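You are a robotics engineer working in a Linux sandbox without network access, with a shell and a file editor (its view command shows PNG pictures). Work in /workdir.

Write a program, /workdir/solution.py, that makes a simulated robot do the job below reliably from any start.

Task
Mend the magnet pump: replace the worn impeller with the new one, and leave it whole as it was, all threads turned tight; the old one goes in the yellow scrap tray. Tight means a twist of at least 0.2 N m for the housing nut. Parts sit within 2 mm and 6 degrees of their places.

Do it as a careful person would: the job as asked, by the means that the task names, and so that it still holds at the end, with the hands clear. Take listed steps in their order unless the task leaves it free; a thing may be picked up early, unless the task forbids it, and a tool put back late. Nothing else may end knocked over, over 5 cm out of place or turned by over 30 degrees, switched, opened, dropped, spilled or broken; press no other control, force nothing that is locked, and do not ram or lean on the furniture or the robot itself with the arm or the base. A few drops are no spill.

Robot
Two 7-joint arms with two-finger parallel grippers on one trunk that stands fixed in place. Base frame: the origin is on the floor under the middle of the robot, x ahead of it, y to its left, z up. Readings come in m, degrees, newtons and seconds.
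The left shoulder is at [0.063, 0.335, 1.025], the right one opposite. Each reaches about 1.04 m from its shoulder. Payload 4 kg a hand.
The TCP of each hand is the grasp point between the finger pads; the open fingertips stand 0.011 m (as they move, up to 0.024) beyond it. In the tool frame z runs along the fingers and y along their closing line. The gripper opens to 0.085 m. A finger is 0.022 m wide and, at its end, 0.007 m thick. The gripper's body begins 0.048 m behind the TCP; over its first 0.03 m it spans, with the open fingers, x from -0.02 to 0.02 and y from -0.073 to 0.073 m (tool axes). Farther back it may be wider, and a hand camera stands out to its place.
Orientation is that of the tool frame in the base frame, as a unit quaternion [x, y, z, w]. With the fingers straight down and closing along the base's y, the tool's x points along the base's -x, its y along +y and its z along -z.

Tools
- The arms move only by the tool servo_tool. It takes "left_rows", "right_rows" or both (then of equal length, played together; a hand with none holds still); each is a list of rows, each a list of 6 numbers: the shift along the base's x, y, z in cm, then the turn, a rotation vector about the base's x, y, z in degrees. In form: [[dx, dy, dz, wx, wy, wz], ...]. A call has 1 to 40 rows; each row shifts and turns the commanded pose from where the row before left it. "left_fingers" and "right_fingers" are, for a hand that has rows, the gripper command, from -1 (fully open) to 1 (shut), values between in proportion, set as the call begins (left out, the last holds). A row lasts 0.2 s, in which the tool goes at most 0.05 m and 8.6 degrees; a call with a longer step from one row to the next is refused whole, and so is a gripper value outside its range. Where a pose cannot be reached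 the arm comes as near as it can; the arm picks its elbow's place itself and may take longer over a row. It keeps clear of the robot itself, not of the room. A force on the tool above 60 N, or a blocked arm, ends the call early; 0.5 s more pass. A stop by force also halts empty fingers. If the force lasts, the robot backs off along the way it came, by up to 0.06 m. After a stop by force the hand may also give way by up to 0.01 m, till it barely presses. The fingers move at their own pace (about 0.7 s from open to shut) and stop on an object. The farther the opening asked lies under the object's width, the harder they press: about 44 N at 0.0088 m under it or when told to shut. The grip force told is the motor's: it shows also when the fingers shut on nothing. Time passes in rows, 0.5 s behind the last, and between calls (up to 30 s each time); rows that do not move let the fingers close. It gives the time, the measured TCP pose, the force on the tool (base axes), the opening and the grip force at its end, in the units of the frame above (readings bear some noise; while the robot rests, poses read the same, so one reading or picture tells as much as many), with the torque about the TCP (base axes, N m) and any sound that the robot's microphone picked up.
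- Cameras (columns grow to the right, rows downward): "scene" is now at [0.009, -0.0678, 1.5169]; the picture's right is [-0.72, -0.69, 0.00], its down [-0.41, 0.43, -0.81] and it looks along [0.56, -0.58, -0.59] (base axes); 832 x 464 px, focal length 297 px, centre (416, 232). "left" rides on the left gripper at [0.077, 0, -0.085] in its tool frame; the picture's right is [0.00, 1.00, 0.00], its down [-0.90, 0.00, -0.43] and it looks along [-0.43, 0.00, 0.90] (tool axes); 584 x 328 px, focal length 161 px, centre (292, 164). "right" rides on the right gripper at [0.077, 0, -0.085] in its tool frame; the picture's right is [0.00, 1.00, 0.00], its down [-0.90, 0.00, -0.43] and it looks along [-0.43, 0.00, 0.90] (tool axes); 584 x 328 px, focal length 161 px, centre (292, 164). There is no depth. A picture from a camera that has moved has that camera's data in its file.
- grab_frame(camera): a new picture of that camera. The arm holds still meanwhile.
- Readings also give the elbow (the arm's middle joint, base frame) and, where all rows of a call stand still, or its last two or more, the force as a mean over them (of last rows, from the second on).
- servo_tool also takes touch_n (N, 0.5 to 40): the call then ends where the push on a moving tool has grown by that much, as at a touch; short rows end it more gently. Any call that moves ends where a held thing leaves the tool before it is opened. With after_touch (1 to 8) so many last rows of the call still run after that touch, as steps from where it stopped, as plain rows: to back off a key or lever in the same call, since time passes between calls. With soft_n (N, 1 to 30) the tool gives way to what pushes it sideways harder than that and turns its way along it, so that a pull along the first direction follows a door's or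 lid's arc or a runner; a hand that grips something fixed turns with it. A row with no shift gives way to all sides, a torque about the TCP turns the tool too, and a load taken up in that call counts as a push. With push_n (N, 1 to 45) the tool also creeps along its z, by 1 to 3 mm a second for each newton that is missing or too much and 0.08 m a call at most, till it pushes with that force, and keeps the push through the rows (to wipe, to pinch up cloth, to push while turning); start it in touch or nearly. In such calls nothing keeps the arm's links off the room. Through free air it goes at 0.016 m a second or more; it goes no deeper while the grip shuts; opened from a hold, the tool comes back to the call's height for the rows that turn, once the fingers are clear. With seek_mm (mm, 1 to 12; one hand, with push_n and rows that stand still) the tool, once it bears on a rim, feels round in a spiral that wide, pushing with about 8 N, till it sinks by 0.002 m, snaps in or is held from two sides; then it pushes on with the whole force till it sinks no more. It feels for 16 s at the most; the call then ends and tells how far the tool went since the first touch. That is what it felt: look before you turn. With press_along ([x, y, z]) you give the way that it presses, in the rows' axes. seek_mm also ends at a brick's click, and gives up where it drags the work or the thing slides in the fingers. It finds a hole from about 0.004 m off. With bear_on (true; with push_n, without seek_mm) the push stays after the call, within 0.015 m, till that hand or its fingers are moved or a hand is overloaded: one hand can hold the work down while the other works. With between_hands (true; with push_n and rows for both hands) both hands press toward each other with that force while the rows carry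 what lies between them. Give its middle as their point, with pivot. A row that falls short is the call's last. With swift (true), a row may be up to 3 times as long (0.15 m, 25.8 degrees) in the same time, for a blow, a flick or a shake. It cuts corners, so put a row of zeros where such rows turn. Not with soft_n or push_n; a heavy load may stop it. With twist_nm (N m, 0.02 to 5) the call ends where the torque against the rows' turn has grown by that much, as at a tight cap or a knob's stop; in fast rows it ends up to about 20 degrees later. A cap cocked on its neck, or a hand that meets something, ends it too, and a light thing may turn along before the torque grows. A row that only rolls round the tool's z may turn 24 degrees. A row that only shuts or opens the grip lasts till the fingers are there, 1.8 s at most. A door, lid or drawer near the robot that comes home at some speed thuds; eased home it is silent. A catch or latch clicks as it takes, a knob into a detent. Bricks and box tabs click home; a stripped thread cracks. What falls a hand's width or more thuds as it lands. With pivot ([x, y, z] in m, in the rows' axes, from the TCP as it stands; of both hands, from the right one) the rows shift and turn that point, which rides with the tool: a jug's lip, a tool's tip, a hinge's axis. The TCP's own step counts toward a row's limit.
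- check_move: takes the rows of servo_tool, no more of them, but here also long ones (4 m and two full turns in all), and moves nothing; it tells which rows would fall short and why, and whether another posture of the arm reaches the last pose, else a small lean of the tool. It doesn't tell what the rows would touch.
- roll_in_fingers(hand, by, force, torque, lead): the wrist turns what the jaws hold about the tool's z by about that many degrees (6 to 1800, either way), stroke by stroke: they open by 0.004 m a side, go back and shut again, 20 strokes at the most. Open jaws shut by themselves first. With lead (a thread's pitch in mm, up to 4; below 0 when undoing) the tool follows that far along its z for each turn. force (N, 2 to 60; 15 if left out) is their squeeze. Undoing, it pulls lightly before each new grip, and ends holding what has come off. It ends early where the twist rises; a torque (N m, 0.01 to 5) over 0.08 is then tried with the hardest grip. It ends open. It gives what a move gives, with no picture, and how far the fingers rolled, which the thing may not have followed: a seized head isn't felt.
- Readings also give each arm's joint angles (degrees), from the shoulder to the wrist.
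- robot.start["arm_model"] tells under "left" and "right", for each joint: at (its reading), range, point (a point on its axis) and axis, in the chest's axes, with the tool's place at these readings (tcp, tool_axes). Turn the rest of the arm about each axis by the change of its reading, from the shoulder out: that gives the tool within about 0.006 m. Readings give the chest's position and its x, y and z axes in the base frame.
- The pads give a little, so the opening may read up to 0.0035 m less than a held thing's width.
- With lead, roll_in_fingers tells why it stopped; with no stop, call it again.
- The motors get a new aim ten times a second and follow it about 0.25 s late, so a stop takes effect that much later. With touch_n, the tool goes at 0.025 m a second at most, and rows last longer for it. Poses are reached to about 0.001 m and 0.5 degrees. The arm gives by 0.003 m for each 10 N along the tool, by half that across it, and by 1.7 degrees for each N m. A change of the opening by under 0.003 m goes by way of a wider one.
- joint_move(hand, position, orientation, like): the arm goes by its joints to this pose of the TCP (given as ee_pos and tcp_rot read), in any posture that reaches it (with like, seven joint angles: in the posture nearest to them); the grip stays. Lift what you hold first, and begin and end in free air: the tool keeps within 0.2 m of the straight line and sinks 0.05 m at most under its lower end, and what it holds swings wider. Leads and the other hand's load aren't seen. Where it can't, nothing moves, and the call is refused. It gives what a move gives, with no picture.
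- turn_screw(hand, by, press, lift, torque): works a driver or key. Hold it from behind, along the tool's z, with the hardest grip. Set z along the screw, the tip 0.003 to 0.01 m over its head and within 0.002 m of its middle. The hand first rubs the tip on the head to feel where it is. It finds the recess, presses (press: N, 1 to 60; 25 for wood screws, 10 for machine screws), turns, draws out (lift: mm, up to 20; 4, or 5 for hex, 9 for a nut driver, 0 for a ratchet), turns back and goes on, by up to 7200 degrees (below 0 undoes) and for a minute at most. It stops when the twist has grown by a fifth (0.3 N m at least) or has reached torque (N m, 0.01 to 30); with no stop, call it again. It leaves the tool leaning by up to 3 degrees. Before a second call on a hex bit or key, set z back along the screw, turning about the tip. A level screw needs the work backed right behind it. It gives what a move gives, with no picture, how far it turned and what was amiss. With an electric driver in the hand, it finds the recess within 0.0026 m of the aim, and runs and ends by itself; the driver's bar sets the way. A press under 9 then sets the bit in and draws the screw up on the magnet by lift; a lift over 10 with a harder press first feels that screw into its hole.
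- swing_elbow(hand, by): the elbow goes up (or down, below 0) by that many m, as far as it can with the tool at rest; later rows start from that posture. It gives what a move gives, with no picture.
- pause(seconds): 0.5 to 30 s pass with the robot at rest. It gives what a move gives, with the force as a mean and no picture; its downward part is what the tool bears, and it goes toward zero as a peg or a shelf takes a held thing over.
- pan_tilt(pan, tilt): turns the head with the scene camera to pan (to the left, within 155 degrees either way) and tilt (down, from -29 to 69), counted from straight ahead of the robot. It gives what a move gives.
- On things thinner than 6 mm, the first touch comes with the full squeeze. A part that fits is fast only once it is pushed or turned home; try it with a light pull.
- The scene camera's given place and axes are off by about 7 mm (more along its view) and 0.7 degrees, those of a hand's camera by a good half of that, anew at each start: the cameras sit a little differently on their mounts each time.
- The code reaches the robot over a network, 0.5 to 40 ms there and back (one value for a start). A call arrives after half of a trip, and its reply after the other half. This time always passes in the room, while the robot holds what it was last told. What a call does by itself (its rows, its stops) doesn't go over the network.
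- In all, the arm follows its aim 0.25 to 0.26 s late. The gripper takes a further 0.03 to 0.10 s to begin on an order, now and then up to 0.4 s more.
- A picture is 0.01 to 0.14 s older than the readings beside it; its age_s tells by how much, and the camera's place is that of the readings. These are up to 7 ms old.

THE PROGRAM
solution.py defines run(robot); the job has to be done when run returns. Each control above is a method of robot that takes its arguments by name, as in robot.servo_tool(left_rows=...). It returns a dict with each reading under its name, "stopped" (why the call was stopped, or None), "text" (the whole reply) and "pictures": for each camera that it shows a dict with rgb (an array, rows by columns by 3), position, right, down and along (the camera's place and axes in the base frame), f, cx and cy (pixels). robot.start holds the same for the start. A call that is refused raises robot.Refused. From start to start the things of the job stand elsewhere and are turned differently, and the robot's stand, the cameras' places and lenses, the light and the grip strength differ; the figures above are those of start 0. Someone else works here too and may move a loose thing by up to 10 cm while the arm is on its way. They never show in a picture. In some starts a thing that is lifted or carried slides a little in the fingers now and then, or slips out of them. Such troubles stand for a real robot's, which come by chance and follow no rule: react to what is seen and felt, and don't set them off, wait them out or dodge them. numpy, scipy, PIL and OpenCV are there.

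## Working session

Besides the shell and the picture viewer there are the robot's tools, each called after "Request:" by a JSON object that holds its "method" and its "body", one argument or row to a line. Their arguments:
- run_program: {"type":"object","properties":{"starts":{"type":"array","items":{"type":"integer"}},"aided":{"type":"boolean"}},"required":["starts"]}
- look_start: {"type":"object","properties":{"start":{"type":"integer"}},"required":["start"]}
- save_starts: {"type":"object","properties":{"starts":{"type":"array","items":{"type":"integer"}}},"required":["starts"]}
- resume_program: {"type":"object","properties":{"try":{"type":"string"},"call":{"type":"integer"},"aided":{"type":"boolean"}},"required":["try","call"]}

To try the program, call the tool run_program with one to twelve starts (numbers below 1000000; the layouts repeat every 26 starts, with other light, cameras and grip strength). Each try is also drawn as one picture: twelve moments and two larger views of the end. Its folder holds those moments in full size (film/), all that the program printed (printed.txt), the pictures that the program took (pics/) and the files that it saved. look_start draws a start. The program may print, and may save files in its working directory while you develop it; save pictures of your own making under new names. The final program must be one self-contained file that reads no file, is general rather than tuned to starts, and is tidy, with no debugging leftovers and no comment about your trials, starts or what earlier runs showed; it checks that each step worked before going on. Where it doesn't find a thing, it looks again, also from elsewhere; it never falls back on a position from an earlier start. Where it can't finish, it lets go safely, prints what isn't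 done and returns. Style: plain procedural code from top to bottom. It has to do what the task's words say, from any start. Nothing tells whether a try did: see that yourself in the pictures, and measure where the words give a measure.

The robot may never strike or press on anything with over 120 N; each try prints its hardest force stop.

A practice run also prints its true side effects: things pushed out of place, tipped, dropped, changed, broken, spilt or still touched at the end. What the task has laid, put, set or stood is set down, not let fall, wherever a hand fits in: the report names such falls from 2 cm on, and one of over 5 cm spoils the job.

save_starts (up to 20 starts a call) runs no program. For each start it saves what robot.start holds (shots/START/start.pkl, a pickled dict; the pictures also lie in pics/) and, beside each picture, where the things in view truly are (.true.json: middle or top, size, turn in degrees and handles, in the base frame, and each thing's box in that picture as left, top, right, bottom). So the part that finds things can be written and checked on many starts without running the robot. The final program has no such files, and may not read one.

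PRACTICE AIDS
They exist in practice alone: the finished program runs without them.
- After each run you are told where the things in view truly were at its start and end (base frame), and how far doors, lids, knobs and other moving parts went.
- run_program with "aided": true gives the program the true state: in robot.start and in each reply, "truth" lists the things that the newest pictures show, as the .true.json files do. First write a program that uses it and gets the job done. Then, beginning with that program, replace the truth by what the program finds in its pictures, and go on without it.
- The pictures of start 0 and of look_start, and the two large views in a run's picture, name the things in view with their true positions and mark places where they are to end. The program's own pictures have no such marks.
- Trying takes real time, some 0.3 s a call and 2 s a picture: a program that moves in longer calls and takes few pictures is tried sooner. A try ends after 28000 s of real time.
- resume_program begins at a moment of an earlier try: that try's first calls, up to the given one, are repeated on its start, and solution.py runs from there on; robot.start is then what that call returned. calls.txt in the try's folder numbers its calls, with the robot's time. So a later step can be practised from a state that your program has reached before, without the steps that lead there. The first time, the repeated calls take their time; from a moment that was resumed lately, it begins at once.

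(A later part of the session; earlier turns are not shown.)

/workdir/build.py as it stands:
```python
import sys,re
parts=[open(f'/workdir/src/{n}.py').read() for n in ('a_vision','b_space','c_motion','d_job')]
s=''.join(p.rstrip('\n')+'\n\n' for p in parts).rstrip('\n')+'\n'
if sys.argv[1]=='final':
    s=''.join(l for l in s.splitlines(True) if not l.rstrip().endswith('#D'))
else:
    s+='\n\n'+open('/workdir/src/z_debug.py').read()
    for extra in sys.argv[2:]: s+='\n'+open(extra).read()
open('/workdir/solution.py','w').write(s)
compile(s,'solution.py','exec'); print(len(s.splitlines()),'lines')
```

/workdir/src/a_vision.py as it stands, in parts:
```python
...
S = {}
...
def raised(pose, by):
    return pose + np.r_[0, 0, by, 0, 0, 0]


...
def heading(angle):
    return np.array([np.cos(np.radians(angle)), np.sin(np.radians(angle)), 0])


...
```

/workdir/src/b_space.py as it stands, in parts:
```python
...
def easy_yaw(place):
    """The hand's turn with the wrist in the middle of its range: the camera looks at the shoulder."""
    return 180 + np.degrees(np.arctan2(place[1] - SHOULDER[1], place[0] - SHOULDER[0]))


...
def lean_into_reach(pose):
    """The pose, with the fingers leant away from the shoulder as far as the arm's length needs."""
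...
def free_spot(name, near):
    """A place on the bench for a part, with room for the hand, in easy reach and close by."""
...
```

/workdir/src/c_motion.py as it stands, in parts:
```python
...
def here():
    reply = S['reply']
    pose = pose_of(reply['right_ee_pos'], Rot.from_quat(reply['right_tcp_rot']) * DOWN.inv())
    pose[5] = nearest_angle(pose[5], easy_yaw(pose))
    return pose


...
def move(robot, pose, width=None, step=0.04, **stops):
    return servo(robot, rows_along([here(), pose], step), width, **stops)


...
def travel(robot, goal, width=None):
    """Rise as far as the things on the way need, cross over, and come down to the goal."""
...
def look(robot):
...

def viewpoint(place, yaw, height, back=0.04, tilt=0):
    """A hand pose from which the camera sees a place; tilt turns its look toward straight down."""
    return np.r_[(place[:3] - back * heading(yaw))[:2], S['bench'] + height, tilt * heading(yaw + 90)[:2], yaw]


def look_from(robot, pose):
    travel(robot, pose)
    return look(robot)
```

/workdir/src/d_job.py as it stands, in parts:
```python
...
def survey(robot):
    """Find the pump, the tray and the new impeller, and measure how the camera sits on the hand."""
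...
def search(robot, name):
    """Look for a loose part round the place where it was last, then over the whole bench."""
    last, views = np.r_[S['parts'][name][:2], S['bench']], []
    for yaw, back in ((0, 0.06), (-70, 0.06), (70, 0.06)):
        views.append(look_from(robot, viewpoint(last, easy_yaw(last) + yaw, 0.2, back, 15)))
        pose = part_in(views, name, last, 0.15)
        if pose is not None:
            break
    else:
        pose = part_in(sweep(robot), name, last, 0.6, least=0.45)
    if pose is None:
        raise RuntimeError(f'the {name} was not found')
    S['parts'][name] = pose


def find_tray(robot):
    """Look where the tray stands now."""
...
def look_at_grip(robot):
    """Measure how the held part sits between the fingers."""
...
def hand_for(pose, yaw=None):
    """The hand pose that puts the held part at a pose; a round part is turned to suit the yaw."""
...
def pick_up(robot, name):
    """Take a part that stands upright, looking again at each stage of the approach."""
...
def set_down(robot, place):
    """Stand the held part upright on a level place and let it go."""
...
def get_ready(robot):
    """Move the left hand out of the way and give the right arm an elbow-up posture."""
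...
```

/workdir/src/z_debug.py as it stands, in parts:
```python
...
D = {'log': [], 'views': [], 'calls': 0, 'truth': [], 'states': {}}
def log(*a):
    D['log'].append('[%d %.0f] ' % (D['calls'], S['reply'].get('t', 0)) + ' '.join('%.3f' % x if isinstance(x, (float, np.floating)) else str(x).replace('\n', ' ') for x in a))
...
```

View /workdir/pics/a.png

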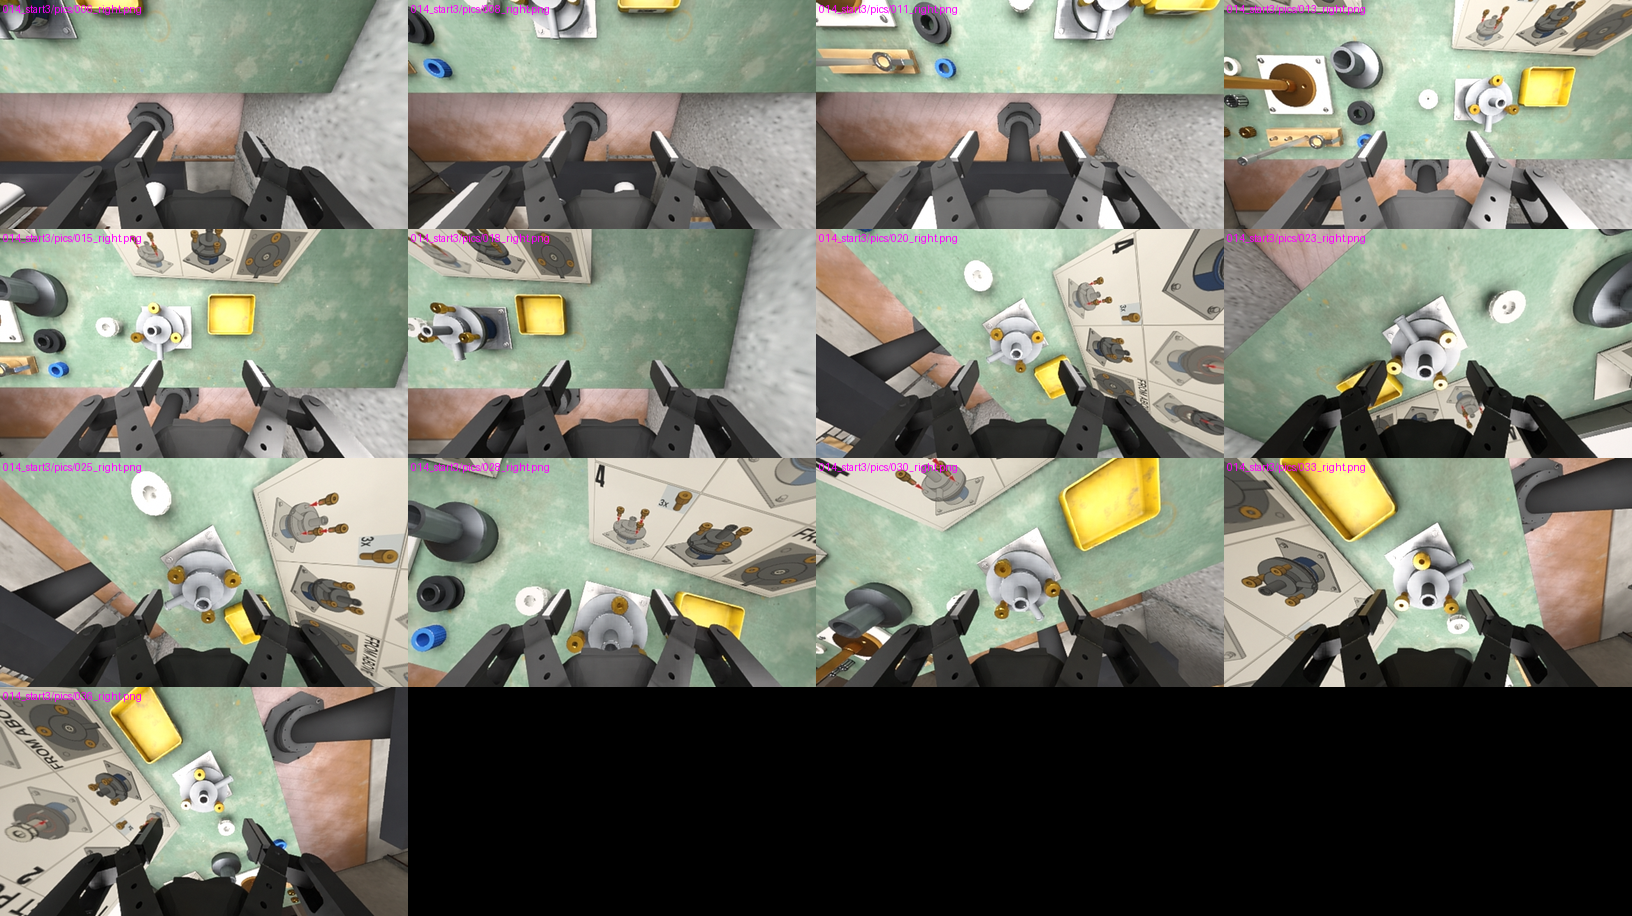

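```bash
cd /workdir && python3 - <<'E'
s=open('/workdir/src/c_motion.py').read()
s=s.replace("""def viewpoint(place, yaw, height, back=0.04, tilt=0):
    \"\"\"A hand pose from which the camera sees a place; tilt turns its look toward straight down.\"\"\"
    return np.r_[(place[:3] - back * heading(yaw))[:2]""","""def viewpoint(place, yaw, height, past, tilt):
    \"\"\"A hand pose past a place, so that the camera is over it; tilt turns its look more downward.\"\"\"
    return np.r_[(place[:3] + past * heading(yaw))[:2]""")
open('/workdir/src/c_motion.py','w').write(s)
E
python3 build.py dev
```

```text
1059 lines
```

Request:
{"method": "run_program", "body": {
  "starts": [3],
  "aided": true
}}

```text
start 3: the program ran to its end; ended at 1078 s after 628 calls; force stops 0; side effects: none; picture: runs/015_start3/film.png
truly, at the start (base frame, m): new impeller middle [0.714, -0.003, 0.747], turned 51.0 degrees; pump housing middle [0.702, -0.16, 0.813], turned -90.0 degrees; housing nut middle [0.76, -0.16, 0.805], turned -90.0 degrees; housing nut middle [0.693, -0.113, 0.805], turned -90.0 degrees; housing nut middle [0.693, -0.207, 0.805], turned -90.0 degrees; yellow scrap tray top [0.75, -0.35, 0.729], turned -90.0 degrees; crown ring middle [0.575, 0.2, 0.734], turned -90.0 degrees; tailing jaw middle [0.67, 0.205, 0.739], turned -90.0 degrees; line feeder middle [0.59, 0.307, 0.759], turned -90.0 degrees; drive shaft middle [0.59, 0.38, 0.799], turned -90.0 degrees; winch drum middle [0.805, 0.195, 0.765], turned -90.0 degrees; winch parts block middle [0.59, 0.39, 0.748], turned -90.0 degrees
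truly, at the end (base frame, m): new impeller middle [0.71, -0.161, 0.779], turned 9.0 degrees; pump housing middle [0.702, -0.159, 0.813], turned -90.0 degrees; housing nut middle [0.76, -0.16, 0.805], turned 46.0 degrees; housing nut middle [0.693, -0.113, 0.805], turned 37.0 degrees; housing nut middle [0.693, -0.207, 0.811], turned 59.0 degrees; worn impeller middle [0.748, -0.35, 0.751], turned -106.0 degrees; yellow scrap tray top [0.75, -0.35, 0.729], turned -90.0 degrees; scrap tray middle [0.75, -0.35, 0.74], turned -90.0 degrees; leaflet middle [0.946, -0.285, 0.858], turned -92.0 degrees; drive shaft middle [0.59, 0.38, 0.799], turned -90.0 degrees; line feeder middle [0.59, 0.307, 0.759], turned -90.0 degrees; gear pin middle [0.59, 0.43, 0.742], turned -90.0 degrees; winch parts block middle [0.59, 0.39, 0.748], turned -90.0 degrees
Not finished: RuntimeError('the third nut does not go on')
t 1077.7 calls 628
```

```bash
cd /workdir; grep -v '     \. ' runs/015_start3/log.txt | cut -c1-250 | sed 's/  */ /g' | head -120
```

```text
[27 47] pump [ 0.7104 -0.1599 0.7851 0. 0. -0.0102] 0.865 [ 0.5946 3.3409 -0.7148 1.6852 5.3369 -2.2147]
[27 47] tray 0.747 [ 0.752 -0.35 0.7291 0. 0. 90. ]
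[27 47] part_in new impeller 0.563 [ 0.7153 -0.0033 0.7251 0. 0. 0. ] 0.822 [[255. 255. 255. ] [254.5454 254.6626 254.6548]]
[27 47] spare [ 0.7153 -0.0033 0.7251 0. 0. 0. ] tray [ 0.752 -0.35 0.7291 0. 0. 90. ]
[100 219] off first nut 12
[101 219] grip first nut [ 0. 0. -42.5 0. 0. 0. ] -> [ -1.2155 -0.0038 -43.7408 -0.2228 1.202 0. ] 0.889 true (array([ -0.4, -0.2, -29.3]), 'tilt', 2, 'yaw', np.float64(-146.6), 'lean', array([ 1.1, -2.4]))
[103 224] grip first nut [ 0. 0. -42.5 0. 0. 0. ] -> [ -0.9422 0.0003 -44.5674 -0.0899 2.2247 0. ] 0.935 true (array([ -0.5, 0.2, -29.4]), 'tilt', 0, 'yaw', np.float64(-146.6), 'lean', array([-0.2, -0.1]))
[105 227] set down first nut True [ 0.6319 -0.2854 0.727 0.2374 -0.2209 -175.8724]
[173 383] off second nut 12
[174 383] grip second nut [ 0. 0. -42.5 0. 0. 0. ] -> [ -1.0732 -0.0476 -42.6589 -0.2724 1.0758 0. ] 0.978 true (array([ -0.3, 0.2, -28.3]), 'tilt', 0, 'yaw', np.float64(-152.2), 'lean', array([0.3, 0.2]))
[176 387] grip second nut [ 0. 0. -42.5 0. 0. 0. ] -> [ -0.8723 -0.2556 -43.0186 0.009 0.9782 0. ] 0.727 true (array([ -0.2, 0.1, -28.2]), 'tilt', 0, 'yaw', np.float64(-151.5), 'lean', array([ 0.2, -0.2]))
[178 390] set down second nut True [ 0.628 -0.0337 0.7253 0.1659 -0.1954 -152.4557]
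[242 537] off third nut 12
[243 537] grip third nut [ 0. 0. -42.5 0. 0. 0. ] -> [ -0.7785 -0.1456 -42.7737 -0.0752 1.1238 0. ] 0.891 true (array([ 0.2, -0.1, -28.4]), 'tilt', 0, 'yaw', np.float64(-143.0), 'lean', array([ 0.2, -0.3]))
[245 542] grip third nut [ 0. 0. -42.5 0. 0. 0. ] -> [ -0.6619 0.0851 -43.4447 -0.0291 1.2953 0. ] 0.886 true (array([ -0.1, -0.3, -28.3]), 'tilt', 1, 'yaw', np.float64(-135.3), 'lean', array([0.1, 0.2]))
[247 545] set down third nut True [ 0.6403 -0.3577 0.7257 -0.0082 -0.3436 177.2503]
[251 550] part_in housing 0.539 [ 0.7105 -0.1598 0.7851 0. 0. -0.0988] 0.758 [[209.7686 210.7422 213.9824]]
[254 552] part_in housing 0.557 [ 0.7106 -0.16 0.7851 0. 0. 0.2518] 0.803 [[225.4521 223.7891 228.4023]]
[260 558] grip housing [ -0.261 -0. -52.8172 0.1146 0.2292 179.9012] -> [ -0.4467 0.0561 -52.6276 0.0413 0.4316 179.8552] 0.839 true (array([ 8. , -0.2, -24.6]), 'tilt', 0, 'yaw', np.float64(-180.0), 'lean', array([0.1, 0.2]))
[262 562] grip housing [ -0.4467 0.0561 -52.6276 0.0413 0.4316 179.8552] -> [ -2.3024 -0.2616 -52.7365 -0.0817 2.2341 180.5802] 0.807 true (array([ 6.7, 0.8, -25.6]), 'tilt', 3, 'yaw', np.float64(-175.1), 'lean', array([-0.3, 0.4]))
[264 564] set down housing True [ 0.6146 -0.4709 0.7253 -0.3328 -1.9715 -13.7854]
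[268 569] tray 0.799 [ 0.748 -0.35 0.7291 0. 0. 90. ]
[270 573] part_in worn impeller 0.800 [ 0.7105 -0.1597 0.7571 0. 0. 0. ] 0.840 [[174.4839 126.9897 73.8608]]
[273 575] part_in worn impeller 0.796 [ 0.7102 -0.1597 0.7571 0. 0. 0. ] 0.853 [[140.6328 98.8477 58.7617]]
[281 582] grip worn impeller [ 0.4212 0. -53.1184 -0.1137 0.0146 165.4089] -> [ 2.0641 0.2081 -54.3638 0.3672 -1.647 165.4089] 0.848 true (array([ 0.5, 0.4, -31.6]), 'tilt', 0, 'yaw', np.float64(165.4), 'lean', array([-0.1, -0. 
[283 585] grip worn impeller [ 0.4212 0. -53.1184 -0.1137 0.0146 165.4089] -> [ 0.6296 -0.0657 -58.3373 0.4607 -0.3497 165.4089] 0.836 true (array([ 0.2, 0.3, -36.3]), 'tilt', 0, 'yaw', np.float64(165.5), 'lean', array([-0.1, 0.1
[285 587] set down worn impeller True [ 0.7486 -0.3494 0.7337 0.1147 0.0971 -16.0808]
[289 592] part_in new impeller 0.619 [ 0.7149 -0.0031 0.7251 0. 0. 0. ] 0.800 [[254.8828 254.4609 254.7422]]
[292 595] part_in new impeller 0.818 [ 0.7146 -0.0031 0.7251 0. 0. 0. ] 0.800 [[254.918 251.8496 247.9668]]
[299 603] grip new impeller [ 2.5286 0. -53.2686 -0.0161 -3.8964 123.383 ] -> [ -0.8342 0.128 -50.782 -0.048 -2.9381 123.383 ] 0.710 true (array([ 1.3, 0.2, -31.1]), 'tilt', 0, 'yaw', np.float64(-95.7), 'lean', array([ 1.1, -3.9]
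[304 608] probe new impeller [0. 0.] [ -0.7326 -0.508 -5.8013 -0.3798 0.0346 -41.7858]
[305 612] home new impeller [ 0.1593 -0.8885 0.0005 -0.2514 -0.0642 -41.7825]
[309 618] part_in housing 0.641 [ 0.6122 -0.4706 0.7251 0. 0. -9.0615] 0.908 [[179.3315 181.7642 186.0283]]
[312 621] part_in housing 0.573 [ 0.6117 -0.4705 0.7251 0. 0. -118.9653] 0.817 [[178.9053 181.4883 186.207 ]]
[317 628] grip housing [ -0.0127 0. -53.3172 0. 0. -175.6218] -> [ -0.1953 -0.1679 -53.3832 -0.172 0.0809 -173.4795] 0.871 true (array([ 8.7, 0.7, -25.2]), 'tilt', 1, 'yaw', np.float64(-173.3), 'lean', array([-0.
[323 634] probe housing [0. 0.] [ 0.0243 -0.202 -6.5655 -0.2958 -0.0741 0.2224]
[324 636] home housing [ 0.8492 0.4004 0.0351 -0.0788 -0.3154 0.3432]
[328 641] part_in first nut 0.801 [ 0.6324 -0.2849 0.7251 0. 0. 0. ] 0.872 [[153.2964 112.8809 28.9785]]
[331 643] part_in first nut 0.680 [ 0.6327 -0.2852 0.7251 0. 0. 0. ] 0.894 [[143.4863 101.8613 27.0938]]
[339 654] grip first nut [ 0.5474 -0. -42.4186 -0.2246 0.1235 175.5287] -> [ 0.3913 -0.0991 -42.8632 -0.3345 1.7658 175.5287] 0.933 true (array([ 1.5, 0.3, -27.7]), 'tilt', 2, 'yaw', np.float64(-146.6), 'lean', array([ 0.8, -2.4]))
[343 658] probe first nut [0. 0.] [ -0.5519 0.3603 -2.7031 0.2938 0.2148 105.2365]
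[381 781] snug first nut 11
[385 786] part_in second nut 0.734 [ 0.628 -0.0338 0.7251 0. 0. 0. ] 0.894 [[131.4043 93.6367 23.9238]]
[388 789] part_in second nut 0.555 [ 0.6283 -0.0334 0.7251 0. 0. 0. ] 0.872 [[108.5352 77.3789 19.2031]]
[393 796] grip second nut [ 0.3376 -0. -42.4159 -0.1386 -0.084 152.4557] -> [ -0.4424 0.0546 -42.0819 -0.1417 1.2134 152.4557] 0.930 true (array([ -0.2, 0.2, -28.5]), 'tilt', 0, 'yaw', np.float64(-151.7), 'lean', array([0.1, 0.1]))
[395 798] probe second nut [0. 0.] [-0.3007 -0.1688 -2.8991 -0.0734 0.1866 87.5325]
[432 908] snug second nut 11
[436 913] part_in third nut 0.853 [ 0.6404 -0.3576 0.7251 0. 0. 0. ] 0.894 [[171.8848 126.7402 34.4189]]
[439 915] part_in third nut 0.652 [ 0.6402 -0.3578 0.7251 0. 0. 0. ] 0.787 [[137.0352 97.7827 25.4229]]
[446 924] grip third nut [ 0.8351 0. -42.8176 -0.1145 -0.0026 -177.3649] -> [ -0.6556 -0.0818 -45.0763 -0.3386 2.5549 -177.3649] 0.884 true (array([ 0.8, -0.3, -31.3]), 'tilt', 0, 'yaw', np.float64(-135.6), 'lean', array([0
[449 927] probe third nut [0. 0.] [ -0.5316 -0.2933 -0.3978 -0.2446 0.4053 109.7309]
[451 930] probe third nut [0. 0.] [ -0.0316 -0.3933 -0.4978 -0.2446 0.4053 109.7309]
[458 936] probe third nut [1. 0.] [ 0.8331 0.192 1.9008 -0.1273 0.1774 109.3181]
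[462 939] probe third nut [0.5 0.866] [ -0.3275 -0.255 -0.2005 -0.0608 0.2689 109.8913]
[469 945] probe third nut [-0.5 0.866] [ -0.276 -0.0041 0.001 0.0116 -0.2118 109.3182]
[471 948] probe third nut [-1. 0.] [ -0.919 0.6305 0.4018 -0.0801 -0.1439 109.8911]
[478 954] probe third nut [-0.5 -0.866] [ -0.6312 -0.3188 0.1975 0.1246 0.1326 109.4787]
[481 957] probe third nut [ 0.5 -0.866] [ 0.0865 -0.4386 0.3997 -0.0357 0.1089 109.4785]
[488 963] probe third nut [2. 0.] [ 1.6553 0.9104 3.5011 -0.104 0.0168 109.4785]
[491 966] probe third nut [1.618 1.1756] [ 2.1142 0.9822 3.3002 -0.0123 -0.0517 110.0514]
[498 971] probe third nut [0.618 1.9021] [ 0.3388 1.6306 3.3988 0.0563 0.0405 109.5707]
[501 974] probe third nut [-0.618 1.9021] [ -0.4434 0.0108 0.4011 -0.1041 0.0167 109.5705]
[505 978] probe third nut [-1.618 1.1756] [ -0.3739 0.2969 0.6011 0.0118 -0.2118 109.4785]
[509 981] probe third nut [-2. 0.] [ -0.2228 0.4656 1.4005 0.1038 -0.2801 109.4786]
[512 984] probe third nut [-1.618 -1.1756] [ -0.7093 -0.4635 1.8971 0.3324 -0.1643 109.4788]
[516 987] probe third nut [-0.618 -1.9021] [ -0.2725 -1.6025 2.3011 0.0119 -0.212 109.5706]
[523 993] probe third nut [ 0.618 -1.9021] [ 0.1063 -2.2209 2.3002 -0.012 -0.0514 109.4785]
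[530 999] probe third nut [ 1.618 -1.1756] [ 0.39 -1.1375 1.9997 -0.0362 0.1087 109.731 ]
[537 1004] probe third nut [3. 0.] [ 2.3553 -0.6896 3.7011 -0.104 0.0168 109.4785]
[544 1010] probe third nut [2.7029 1.3017] [ 2.2233 1.614 4.5984 0.0315 0.2009 109.8913]
[551 1016] probe third nut [1.8705 2.3455] [ 1.0739 2.0201 4.8962 0.3086 -0.0035 109.7313]
[558 1021] probe third nut [0.6676 2.9248] [ 0.0229 3.6512 4.6968 0.2164 0.0647 109.7312]
[565 1026] probe third nut [-0.6676 2.9248] [ -0.3585 2.4686 4.5975 0.2403 -0.0957 109.639 ]
[572 1032] probe third nut [-1.8705 2.3455] [ -2.21 2.5625 4.4997 -0.0362 0.1087 109.731 ]
[579 1038] probe third nut [-2.7029 1.3017] [ -2.8341 -0.204 4.7048 -0.1244 -0.3959 109.6386]
[586 1043] probe third nut [-3. 0.] [ -2.6227 0.0291 4.3018 -0.0802 -0.1436 109.6387]
[593 1049] probe third nut [-2.7029 -1.3017] [ -2.3739 -1.9031 4.5011 0.0118 -0.2118 109.4785]
[600 1054] probe third nut [-1.8705 -2.3455] [ -4.1041 -3.9428 4.5011 -0.1751 0.4978 109.4785]
[605 1058] probe third nut [-0.6676 -2.9248] [ -0.176 -3.0407 3.3027 -0.1723 -0.0752 109.4784]
[610 1063] probe third nut [ 0.6676 -2.9248] [ 0.8042 -2.8584 2.6022 -0.196 0.0851 109.4784]
[617 1068] probe third nut [ 1.8705 -2.3455] [ 1.1906 -2.2003 3.498 0.1482 -0.0275 109.639 ]
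[624 1074] probe third nut [ 2.7029 -1.3017] [ 1.1446 -1.2744 3.3997 -0.0824 0.4297 109.3183]
[625 1075] FAIL RuntimeError('the third nut does not go on')
```

```bash
cd /workdir && sed 's/  */ /g' runs/015_start3/log.txt | awk -F'[][ ]' '($2>=102 && $2<=128) || ($2>=166 && $2<=173) || ($2>=340 && $2<=356) || ($2>=378 && $2<=383)' | grep ' \. ' | cut -c1-210; ls -la --time-style=full-iso runs/015_start3/ | head
```

```text
[102 224] . 22 [-129.1 -126.2 -75.7 1.3 3.5 -105.2] @ [ 631.4 -285.7 778.4 -0.2 -0.1 184.6] F [-0.1, 0.0, -0.8] M -0.020 w 0.025 
[104 225] . 1 [ 0.6 -0.3 -5.8 0.2 0.1 -0.2] @ [ 631.9 -286.4 772.7 0.2 -0.2 184.1] F [-0.3, -0.3, 0.2] M 0.000 w 0.025 
[105 227] . 15 [ 0. 0. -15. 0. 0. 0.] {'touch_n': 2.5} @ [ 631.7 -285.6 769.5 0.2 -0.2 184.1] F [0.3, -0.5, -0.3] M -0.010 w 0.025 STOP stopped in row 7 (right hand): the force on the tool changed by as much as
[106 228] . 3 [0. 0. 0. 0. 0. 0.] {'fingers': 0.19} @ [ 631.7 -285.6 769.4 0.2 -0.2 184.1] F [-0.12, 0.0, -0.1] M -0.010 w 0.035 
[107 229] . 2 [ 0. 0. 40. 0. 0. 0.] @ [ 632.1 -286.7 809.1 0.2 -0.2 184.1] F [0.2, 0.1, -1.0] M -0.030 w 0.035 
[108 233] . 17 [ 61.2 173.8 40.5 -0.1 0.4 -81.2] {'fingers': 0.22} @ [ 692.9 -111. 849.4 0.1 0.1 103. ] F [0.6, -0.1, -0.6] M 0.010 w 0.033 
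[109 234] . 1 [ 0.3 -1.3 0.1 -0. -0.1 -0. ] @ [ 694. -112.7 849.9 0.1 0.1 103. ] F [-0.7, -1.2, 0.8] M -0.020 w 0.033 
[110 235] . 5 [ -0.7 -0.2 -16.3 -0.1 -0.1 -0.1] {'touch_n': 5} @ [ 692.3 -112.5 832.7 0.1 0.1 103.1] F [0.6, -0.8, 0.0] M 0.010 w 0.033 
[111 236] . 1 [ 0.7 -0.3 0.6 -0.1 -0.1 -0.1] @ [ 693.3 -113. 833.9 0.1 0.1 103. ] F [0.3, 0.4, 0.7] M -0.030 w 0.033 
[113 241] . 14 [ 0. 0. 2. 0.3 -0.2 192. ] {'fingers': 1.0} @ [ 693. -112.9 833.9 0.1 0.4 294.9] F [-0.31, 0.57, -4.05] M 0.010 w 0.024 
[114 246] . 11 [ 0.2 0. 0.2 -1.2 0.3 -192. ] {'fingers': 0.22} @ [ 692.8 -113.2 836. 0.3 0.2 102.7] F [-0.6, 0.6, -0.2] M -0.030 w 0.033 
[115 246] . 1 [ 0.3 0.2 -1.3 -0.2 -0.1 0.2] @ [ 693.3 -112.7 834.6 -0.2 0.3 102.9] F [0.4, 0.7, -0.2] M 0.000 w 0.033 
[116 251] . 14 [ 0. 0. 2. 1. 0.7 192. ] {'fingers': 1.0} @ [ 693.2 -113.2 835.6 -0.2 0.4 295. ] F [-1.52, -0.08, -3.8] M 0.050 w 0.025 
[117 256] . 12 [ 0.1 0.2 -0.7 -1.3 -0.6 -192.1] {'fingers': 0.22} @ [ 694.1 -113.1 836.1 0.1 0.2 102.9] F [-0.5, 0.2, 0.5] M 0.010 w 0.033 
[118 256] . 1 [-0.6 0.1 -1. -0.1 -0.1 0. ] @ [ 694.1 -113.2 835.8 0.1 0.2 103.1] F [0.5, 0.4, -1.3] M -0.020 w 0.033 
[119 257] . 1 [-0.6 0.2 -0.8 -0.1 -0.1 -0.1] @ [ 692.9 -112.7 835. 0.1 0.2 103.1] F [0.5, -0.2, 0.5] M 0.000 w 0.033 
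[120 262] . 14 [ 0. 0. 2. 0.6 -0.5 192. ] {'fingers': 1.0} @ [ 693.5 -113.8 835.4 0.5 0.4 295. ] F [1.14, -2.32, -2.89] M -0.040 w 0.024 
[121 267] . 12 [ -0.2 0.6 -0.2 -1.2 1.7 -192.1] {'fingers': 0.22} @ [ 692.2 -112.3 837.5 0.4 0.3 102.8] F [-0.3, 0.0, 0.2] M 0.000 w 0.034 
[122 268] . 1 [ 1.1 -0.6 -2.3 -0.4 -0.3 0.1] @ [ 693.5 -111.8 834.5 0.4 -0.3 102.9] F [-0.5, -0.2, 0.2] M 0.010 w 0.034 
[123 268] . 1 [-0.2 -0.8 0.5 -0.3 0.2 0. ] @ [ 693. -112.8 834.7 -0.2 -0. 102.8] F [-0.7, -0.5, -0.6] M -0.030 w 0.034 
[124 273] . 14 [ 0. 0. 2. -0.1 0.5 192. ] {'fingers': 1.0} @ [ 692.9 -113.1 835.1 -0.1 -0.4 295. ] F [-3.13, -0.31, -1.17] M 0.010 w 0.025 
[125 275] . 4 [0. 0. 1.5 0. 0. 0. ] @ [ 692.9 -113.1 835.1 -0.1 -0.4 294.9] F [0.26, 0.45, -6.96] M 0.030 w 0.025 
[126 275] . 1 [ 0. 0. -1.5 0. 0. 0. ] @ [ 692.9 -113.1 835.1 -0.1 -0.4 294.9] F [-2.8, -0.2, -6.2] M -0.040 w 0.025 
[127 280] . 11 [ 0.3 0.1 0.4 1.2 -0.3 -192. ] {'fingers': 0.22} @ [ 693.5 -112.5 836.8 0. -0.7 103.1] F [0.2, -0.2, -0.5] M -0.030 w 0.033 
[128 281] . 1 [-0.2 -0.3 -0.8 -0. 0.5 -0.1] @ [ 693.5 -113.1 835.5 0.1 -0.2 103. ] F [0.5, -0.3, -0.3] M 0.000 w 0.033 
[166 368] . 1 [ 0. 0. -1.5 0. 0. 0. ] @ [ 693.2 -113.4 838.7 0.3 0.1 294.8] F [-2.4, -2.2, -4.8] M 0.040 w 0.024 
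[167 373] . 11 [ 0.1 0.4 0.5 -0.2 1.1 -191.9] {'fingers': 0.22} @ [ 693.3 -112.3 841. 0.2 0.1 102.8] F [1.1, 0.0, -1.0] M 0.000 w 0.033 
[168 373] . 1 [-0. -0.4 -1.1 -0.2 -0.1 0.1] @ [ 693.3 -112.7 839.5 0.1 0.2 103.1] F [-0.3, 0.8, 0.4] M -0.020 w 0.033 
[169 378] . 14 [ 0. 0. 2. 0.6 -0.5 192. ] {'fingers': 1.0} @ [ 693.5 -113.1 841.3 0.2 0.4 295.2] F [0.09, 0.01, -0.66] M -0.020 w 0.025 
[170 380] . 4 [0. 0. 1.5 0. 0. 0. ] @ [ 693.5 -113.2 843.2 0.3 0.2 295.2] F [0.22, 0.09, -0.86] M 0.020 w 0.025 
[171 381] . 4 [0. 0. 1.5 0. 0. 0. ] @ [ 693.3 -113.3 844.4 0.3 0.2 295.2] F [0.07, 0.0, -0.64] M -0.010 w 0.025 
[172 382] . 4 [0. 0. 1.5 0. 0. 0. ] @ [ 693.2 -113.3 846.6 0.3 0.2 295.2] F [0.2, 0.16, -0.44] M 0.030 w 0.025 
[173 383] . 1 [0. 0. 8. 0. 0. 0.] @ [ 693.1 -113.5 855.3 0.3 0.2 295.2] F [0.7, 0.0, -0.4] M 0.000 w 0.025 
[340 655] . 1 [ 0.9 -0.2 -9.2 -0.9 2.2 0. ] @ [ 759.9 -159.4 846.4 -0.3 -0.2 289.6] F [0.1, -0.5, 0.2] M -0.020 w 0.025 
[341 656] . 1 [ 0.1 0. -0.6 0.2 -0. 0. ] @ [ 759.7 -158.7 844.4 -0.3 -0.2 289.6] F [0.0, 0.2, -1.6] M -0.010 w 0.025 
[342 656] . 1 [ 0.2 -0.4 0.8 0.2 -0. 0. ] @ [ 760.1 -159.3 845.2 0.1 -0.4 289.7] F [-1.5, 0.7, -0.2] M 0.000 w 0.025 
[343 658] . 9 [ 0. 0. -9. 0. 0. 0.] {'touch_n': 2.5} @ [ 759.6 -159.2 839.8 0.3 -0. 289.7] F [-5.8, -1.1, 1.6] M 0.000 w 0.025 STOP stopped in row 7 (right hand): the force on the tool changed by as much as was
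[344 663] . 10 [ 0. 0. -1. 0.1 0.8 -192. ] @ [ 760.3 -161. 839.1 0.2 -0.1 97.3] F [-4.1, -3.3, 0.5] M 0.020 w 0.025 
[345 664] . 4 [0. 0. 1.5 0. 0. 0. ] @ [ 760.3 -160.9 839.1 0.2 -0.1 97.3] F [-4.6, -3.3, -0.78] M -0.030 w 0.025 
[346 665] . 4 [0. 0. 1.5 0. 0. 0. ] @ [ 760.3 -161. 839.1 0.2 -0.1 97.3] F [-2.63, -1.71, -3.47] M 0.000 w 0.025 
[347 666] . 1 [ 0. 0. -3. 0. 0. 0.] @ [ 760.2 -161. 839.1 0.2 -0.1 97.3] F [-2.0, -1.9, -0.4] M -0.040 w 0.025 
[348 671] . 12 [ 0.1 0.8 -0. -0.2 -0.8 192.4] {'fingers': 0.22} @ [ 761.2 -158.8 838.6 -0.1 -0.1 290. ] F [-0.2, 0.4, 0.0] M -0.020 w 0.033 
[349 671] . 1 [-0.6 -0.8 0.3 0. 0.1 -0.2] @ [ 759.9 -159.4 839.3 0. -0.2 290. ] F [-0.5, 0.5, 0.2] M 0.020 w 0.033 
[350 676] . 10 [ 0. 0. 0. 0.5 0.1 -192. ] {'wist_nm': 0.12, 'fingers': 0.53} @ [ 760. -160.5 838.6 -0.1 -0.5 97.5] F [-0.5, -2.4, 0.1] M -0.010 w 0.025 
[351 681] . 12 [ 0.3 0.4 -0.1 -1.7 0.4 192.1] {'fingers': 0.22} @ [ 760.3 -159.1 838.3 -0.2 -0.5 290. ] F [-0.1, 0.0, 0.5] M -0.010 w 0.033 
[352 686] . 10 [ 0. 0. 0. 1.8 -0.8 -192. ] {'wist_nm': 0.12, 'fingers': 0.53} @ [ 760. -160.1 839.4 -0.5 -0.2 97.5] F [-0.5, -2.8, 0.3] M 0.030 w 0.024 
[353 691] . 12 [ 0.3 0.1 -1. -0.6 1.6 192.1] {'fingers': 0.22} @ [ 760.8 -159.5 837.7 -0.4 0. 289.8] F [0.4, -0.4, -0.1] M 0.020 w 0.033 
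[354 695] . 10 [ 0. 0. 0. -0. -1.4 -192. ] {'wist_nm': 0.12, 'fingers': 0.53} @ [ 760.1 -160.5 837.5 -0.2 0.1 97.5] F [-2.7, -1.9, -0.4] M 0.040 w 0.025 
[355 700] . 12 [ 0.2 0.4 -0. 0.2 0.8 192.1] {'fingers': 0.22} @ [ 760.4 -158.6 837.7 -0.2 0.1 290. ] F [-0.4, 0.8, 0.0] M 0.000 w 0.033 
[356 701] . 1 [-0. -0.9 -0.2 0.1 -0.1 -0.2] @ [ 760.8 -159.1 838.1 -0.3 0.1 290. ] F [0.2, -0.6, 0.8] M 0.010 w 0.033 
[378 772] . 10 [ 0. 0. 0. -0.4 -1.2 -192. ] {'wist_nm': 0.12, 'fingers': 0.53} @ [ 760.2 -160. 832.1 -0.5 0.5 97.5] F [-4.5, -0.2, 0.4] M 0.020 w 0.024 
[379 777] . 12 [ 0.1 0.1 1.1 1.5 1.7 192.1] {'fingers': 0.22} @ [ 760.4 -159.7 834.9 -0.6 0.6 290. ] F [-0.4, -0.2, -0.5] M 0.050 w 0.033 
[380 778] . 1 [-0. -0.1 -0.8 0.4 -0.4 -0.3] @ [ 760.2 -159.2 834.2 0. 0.4 289.4] F [-0.6, 0.6, 0.1] M -0.040 w 0.033 
[381 781] . 10 [ 0. 0. 0. -1.4 0. -192. ] {'wist_nm': 0.12, 'fingers': 0.53} @ [ 760.3 -159.6 834.1 -0.2 0.7 211. ] F [-0.9, -0.2, -0.4] M -0.050 w 0.024 STOP stopped in row 6 (right hand): the torque grew by t
[382 782] . 3 [0. 0. 0. 0. 0. 0.] {'fingers': 0.22} @ [ 760.3 -159.6 834.1 -0.2 0.7 211. ] F [-0.42, 0.11, 0.2] M -0.040 w 0.033 
[383 783] . 1 [ 0. 0. 16. 0. 0. 0.] @ [ 759.7 -160.3 850. -0.3 0.4 211. ] F [-0.3, -0.3, 0.9] M 0.010 w 0.033 
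total 1784
drwxr-xr-x  4 agent agent    4096 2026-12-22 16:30:00.778377083 +0000 .
drwxr-xr-x 26 agent agent    4096 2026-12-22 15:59:58.278321351 +0000 ..
-rw-r--r--  1 agent agent   14381 1970-01-01 00:00:00.000000000 +0000 calls.txt
drwxr-xr-x  2 agent agent    4096 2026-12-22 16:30:00.722377081 +0000 film
-rw-r--r--  1 agent agent 1524896 1970-01-01 00:00:00.000000000 +0000 film.png
-rw-r--r--  1 agent agent   98165 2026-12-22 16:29:08.381981646 +0000 log.txt
drwxr-xr-x  2 agent agent    4096 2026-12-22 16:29:08.371420515 +0000 pics
-rw-r--r--  1 agent agent      78 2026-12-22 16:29:08.382375462 +0000 printed.txt
-rw-r--r--  1 agent agent   45661 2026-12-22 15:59:58.284919162 +0000 solution.py
```

```bash
cd /workdir && cat > src/x_handle.py <<'E'
def tl(tag):
    log('TRUTH', tag, [(t['name'][:5], t['centre'], t['tilt']) for t in D['truth'] if t['name'] in ('new impeller', 'scrap tray')])
def mend(robot):
    get_ready(robot)
    survey(robot)
    name = 'new impeller'
    for k in range(7):
        try:
            pick_up(robot, name)
            look_at_grip(robot)
            move(robot, lean_into_reach(raised(here(), 0.03)))
            look_at_grip(robot)
            travel(robot, hand_for(raised(S['pump'], 0.07), easy_yaw(S['pump'])))
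            look_at_grip(robot)
            if k == 2:
                find_tray(robot); tl('tray'); set_down(robot, S['tray'])
            else:
                set_down(robot, free_spot(name, S['pump'] + [0, 0.2 * (-1) ** k, 0, 0, 0, 0]))
        except Dropped:
            look(robot); tl('drop')
            last = S['parts'][name]
            for yaw in (-60, 60):
                look_from(robot, viewpoint(last, easy_yaw(last) + yaw, 0.2, 0.06, 15)); tl('drop')
            search(robot, name)
E
python3 - <<'E'
s=open('/workdir/src/d_job.py').read()
s=s.replace("""    last, views = np.r_[S['parts'][name][:2], S['bench']], []
""","""    last, views = np.r_[S['parts'][name][:2], S['bench']], []
    log('SEARCH', name, last) #D
""")
open('/workdir/src/d_job.py','w').write(s)
E
python3 build.py dev src/x_handle.py
```

```text
1085 lines
```

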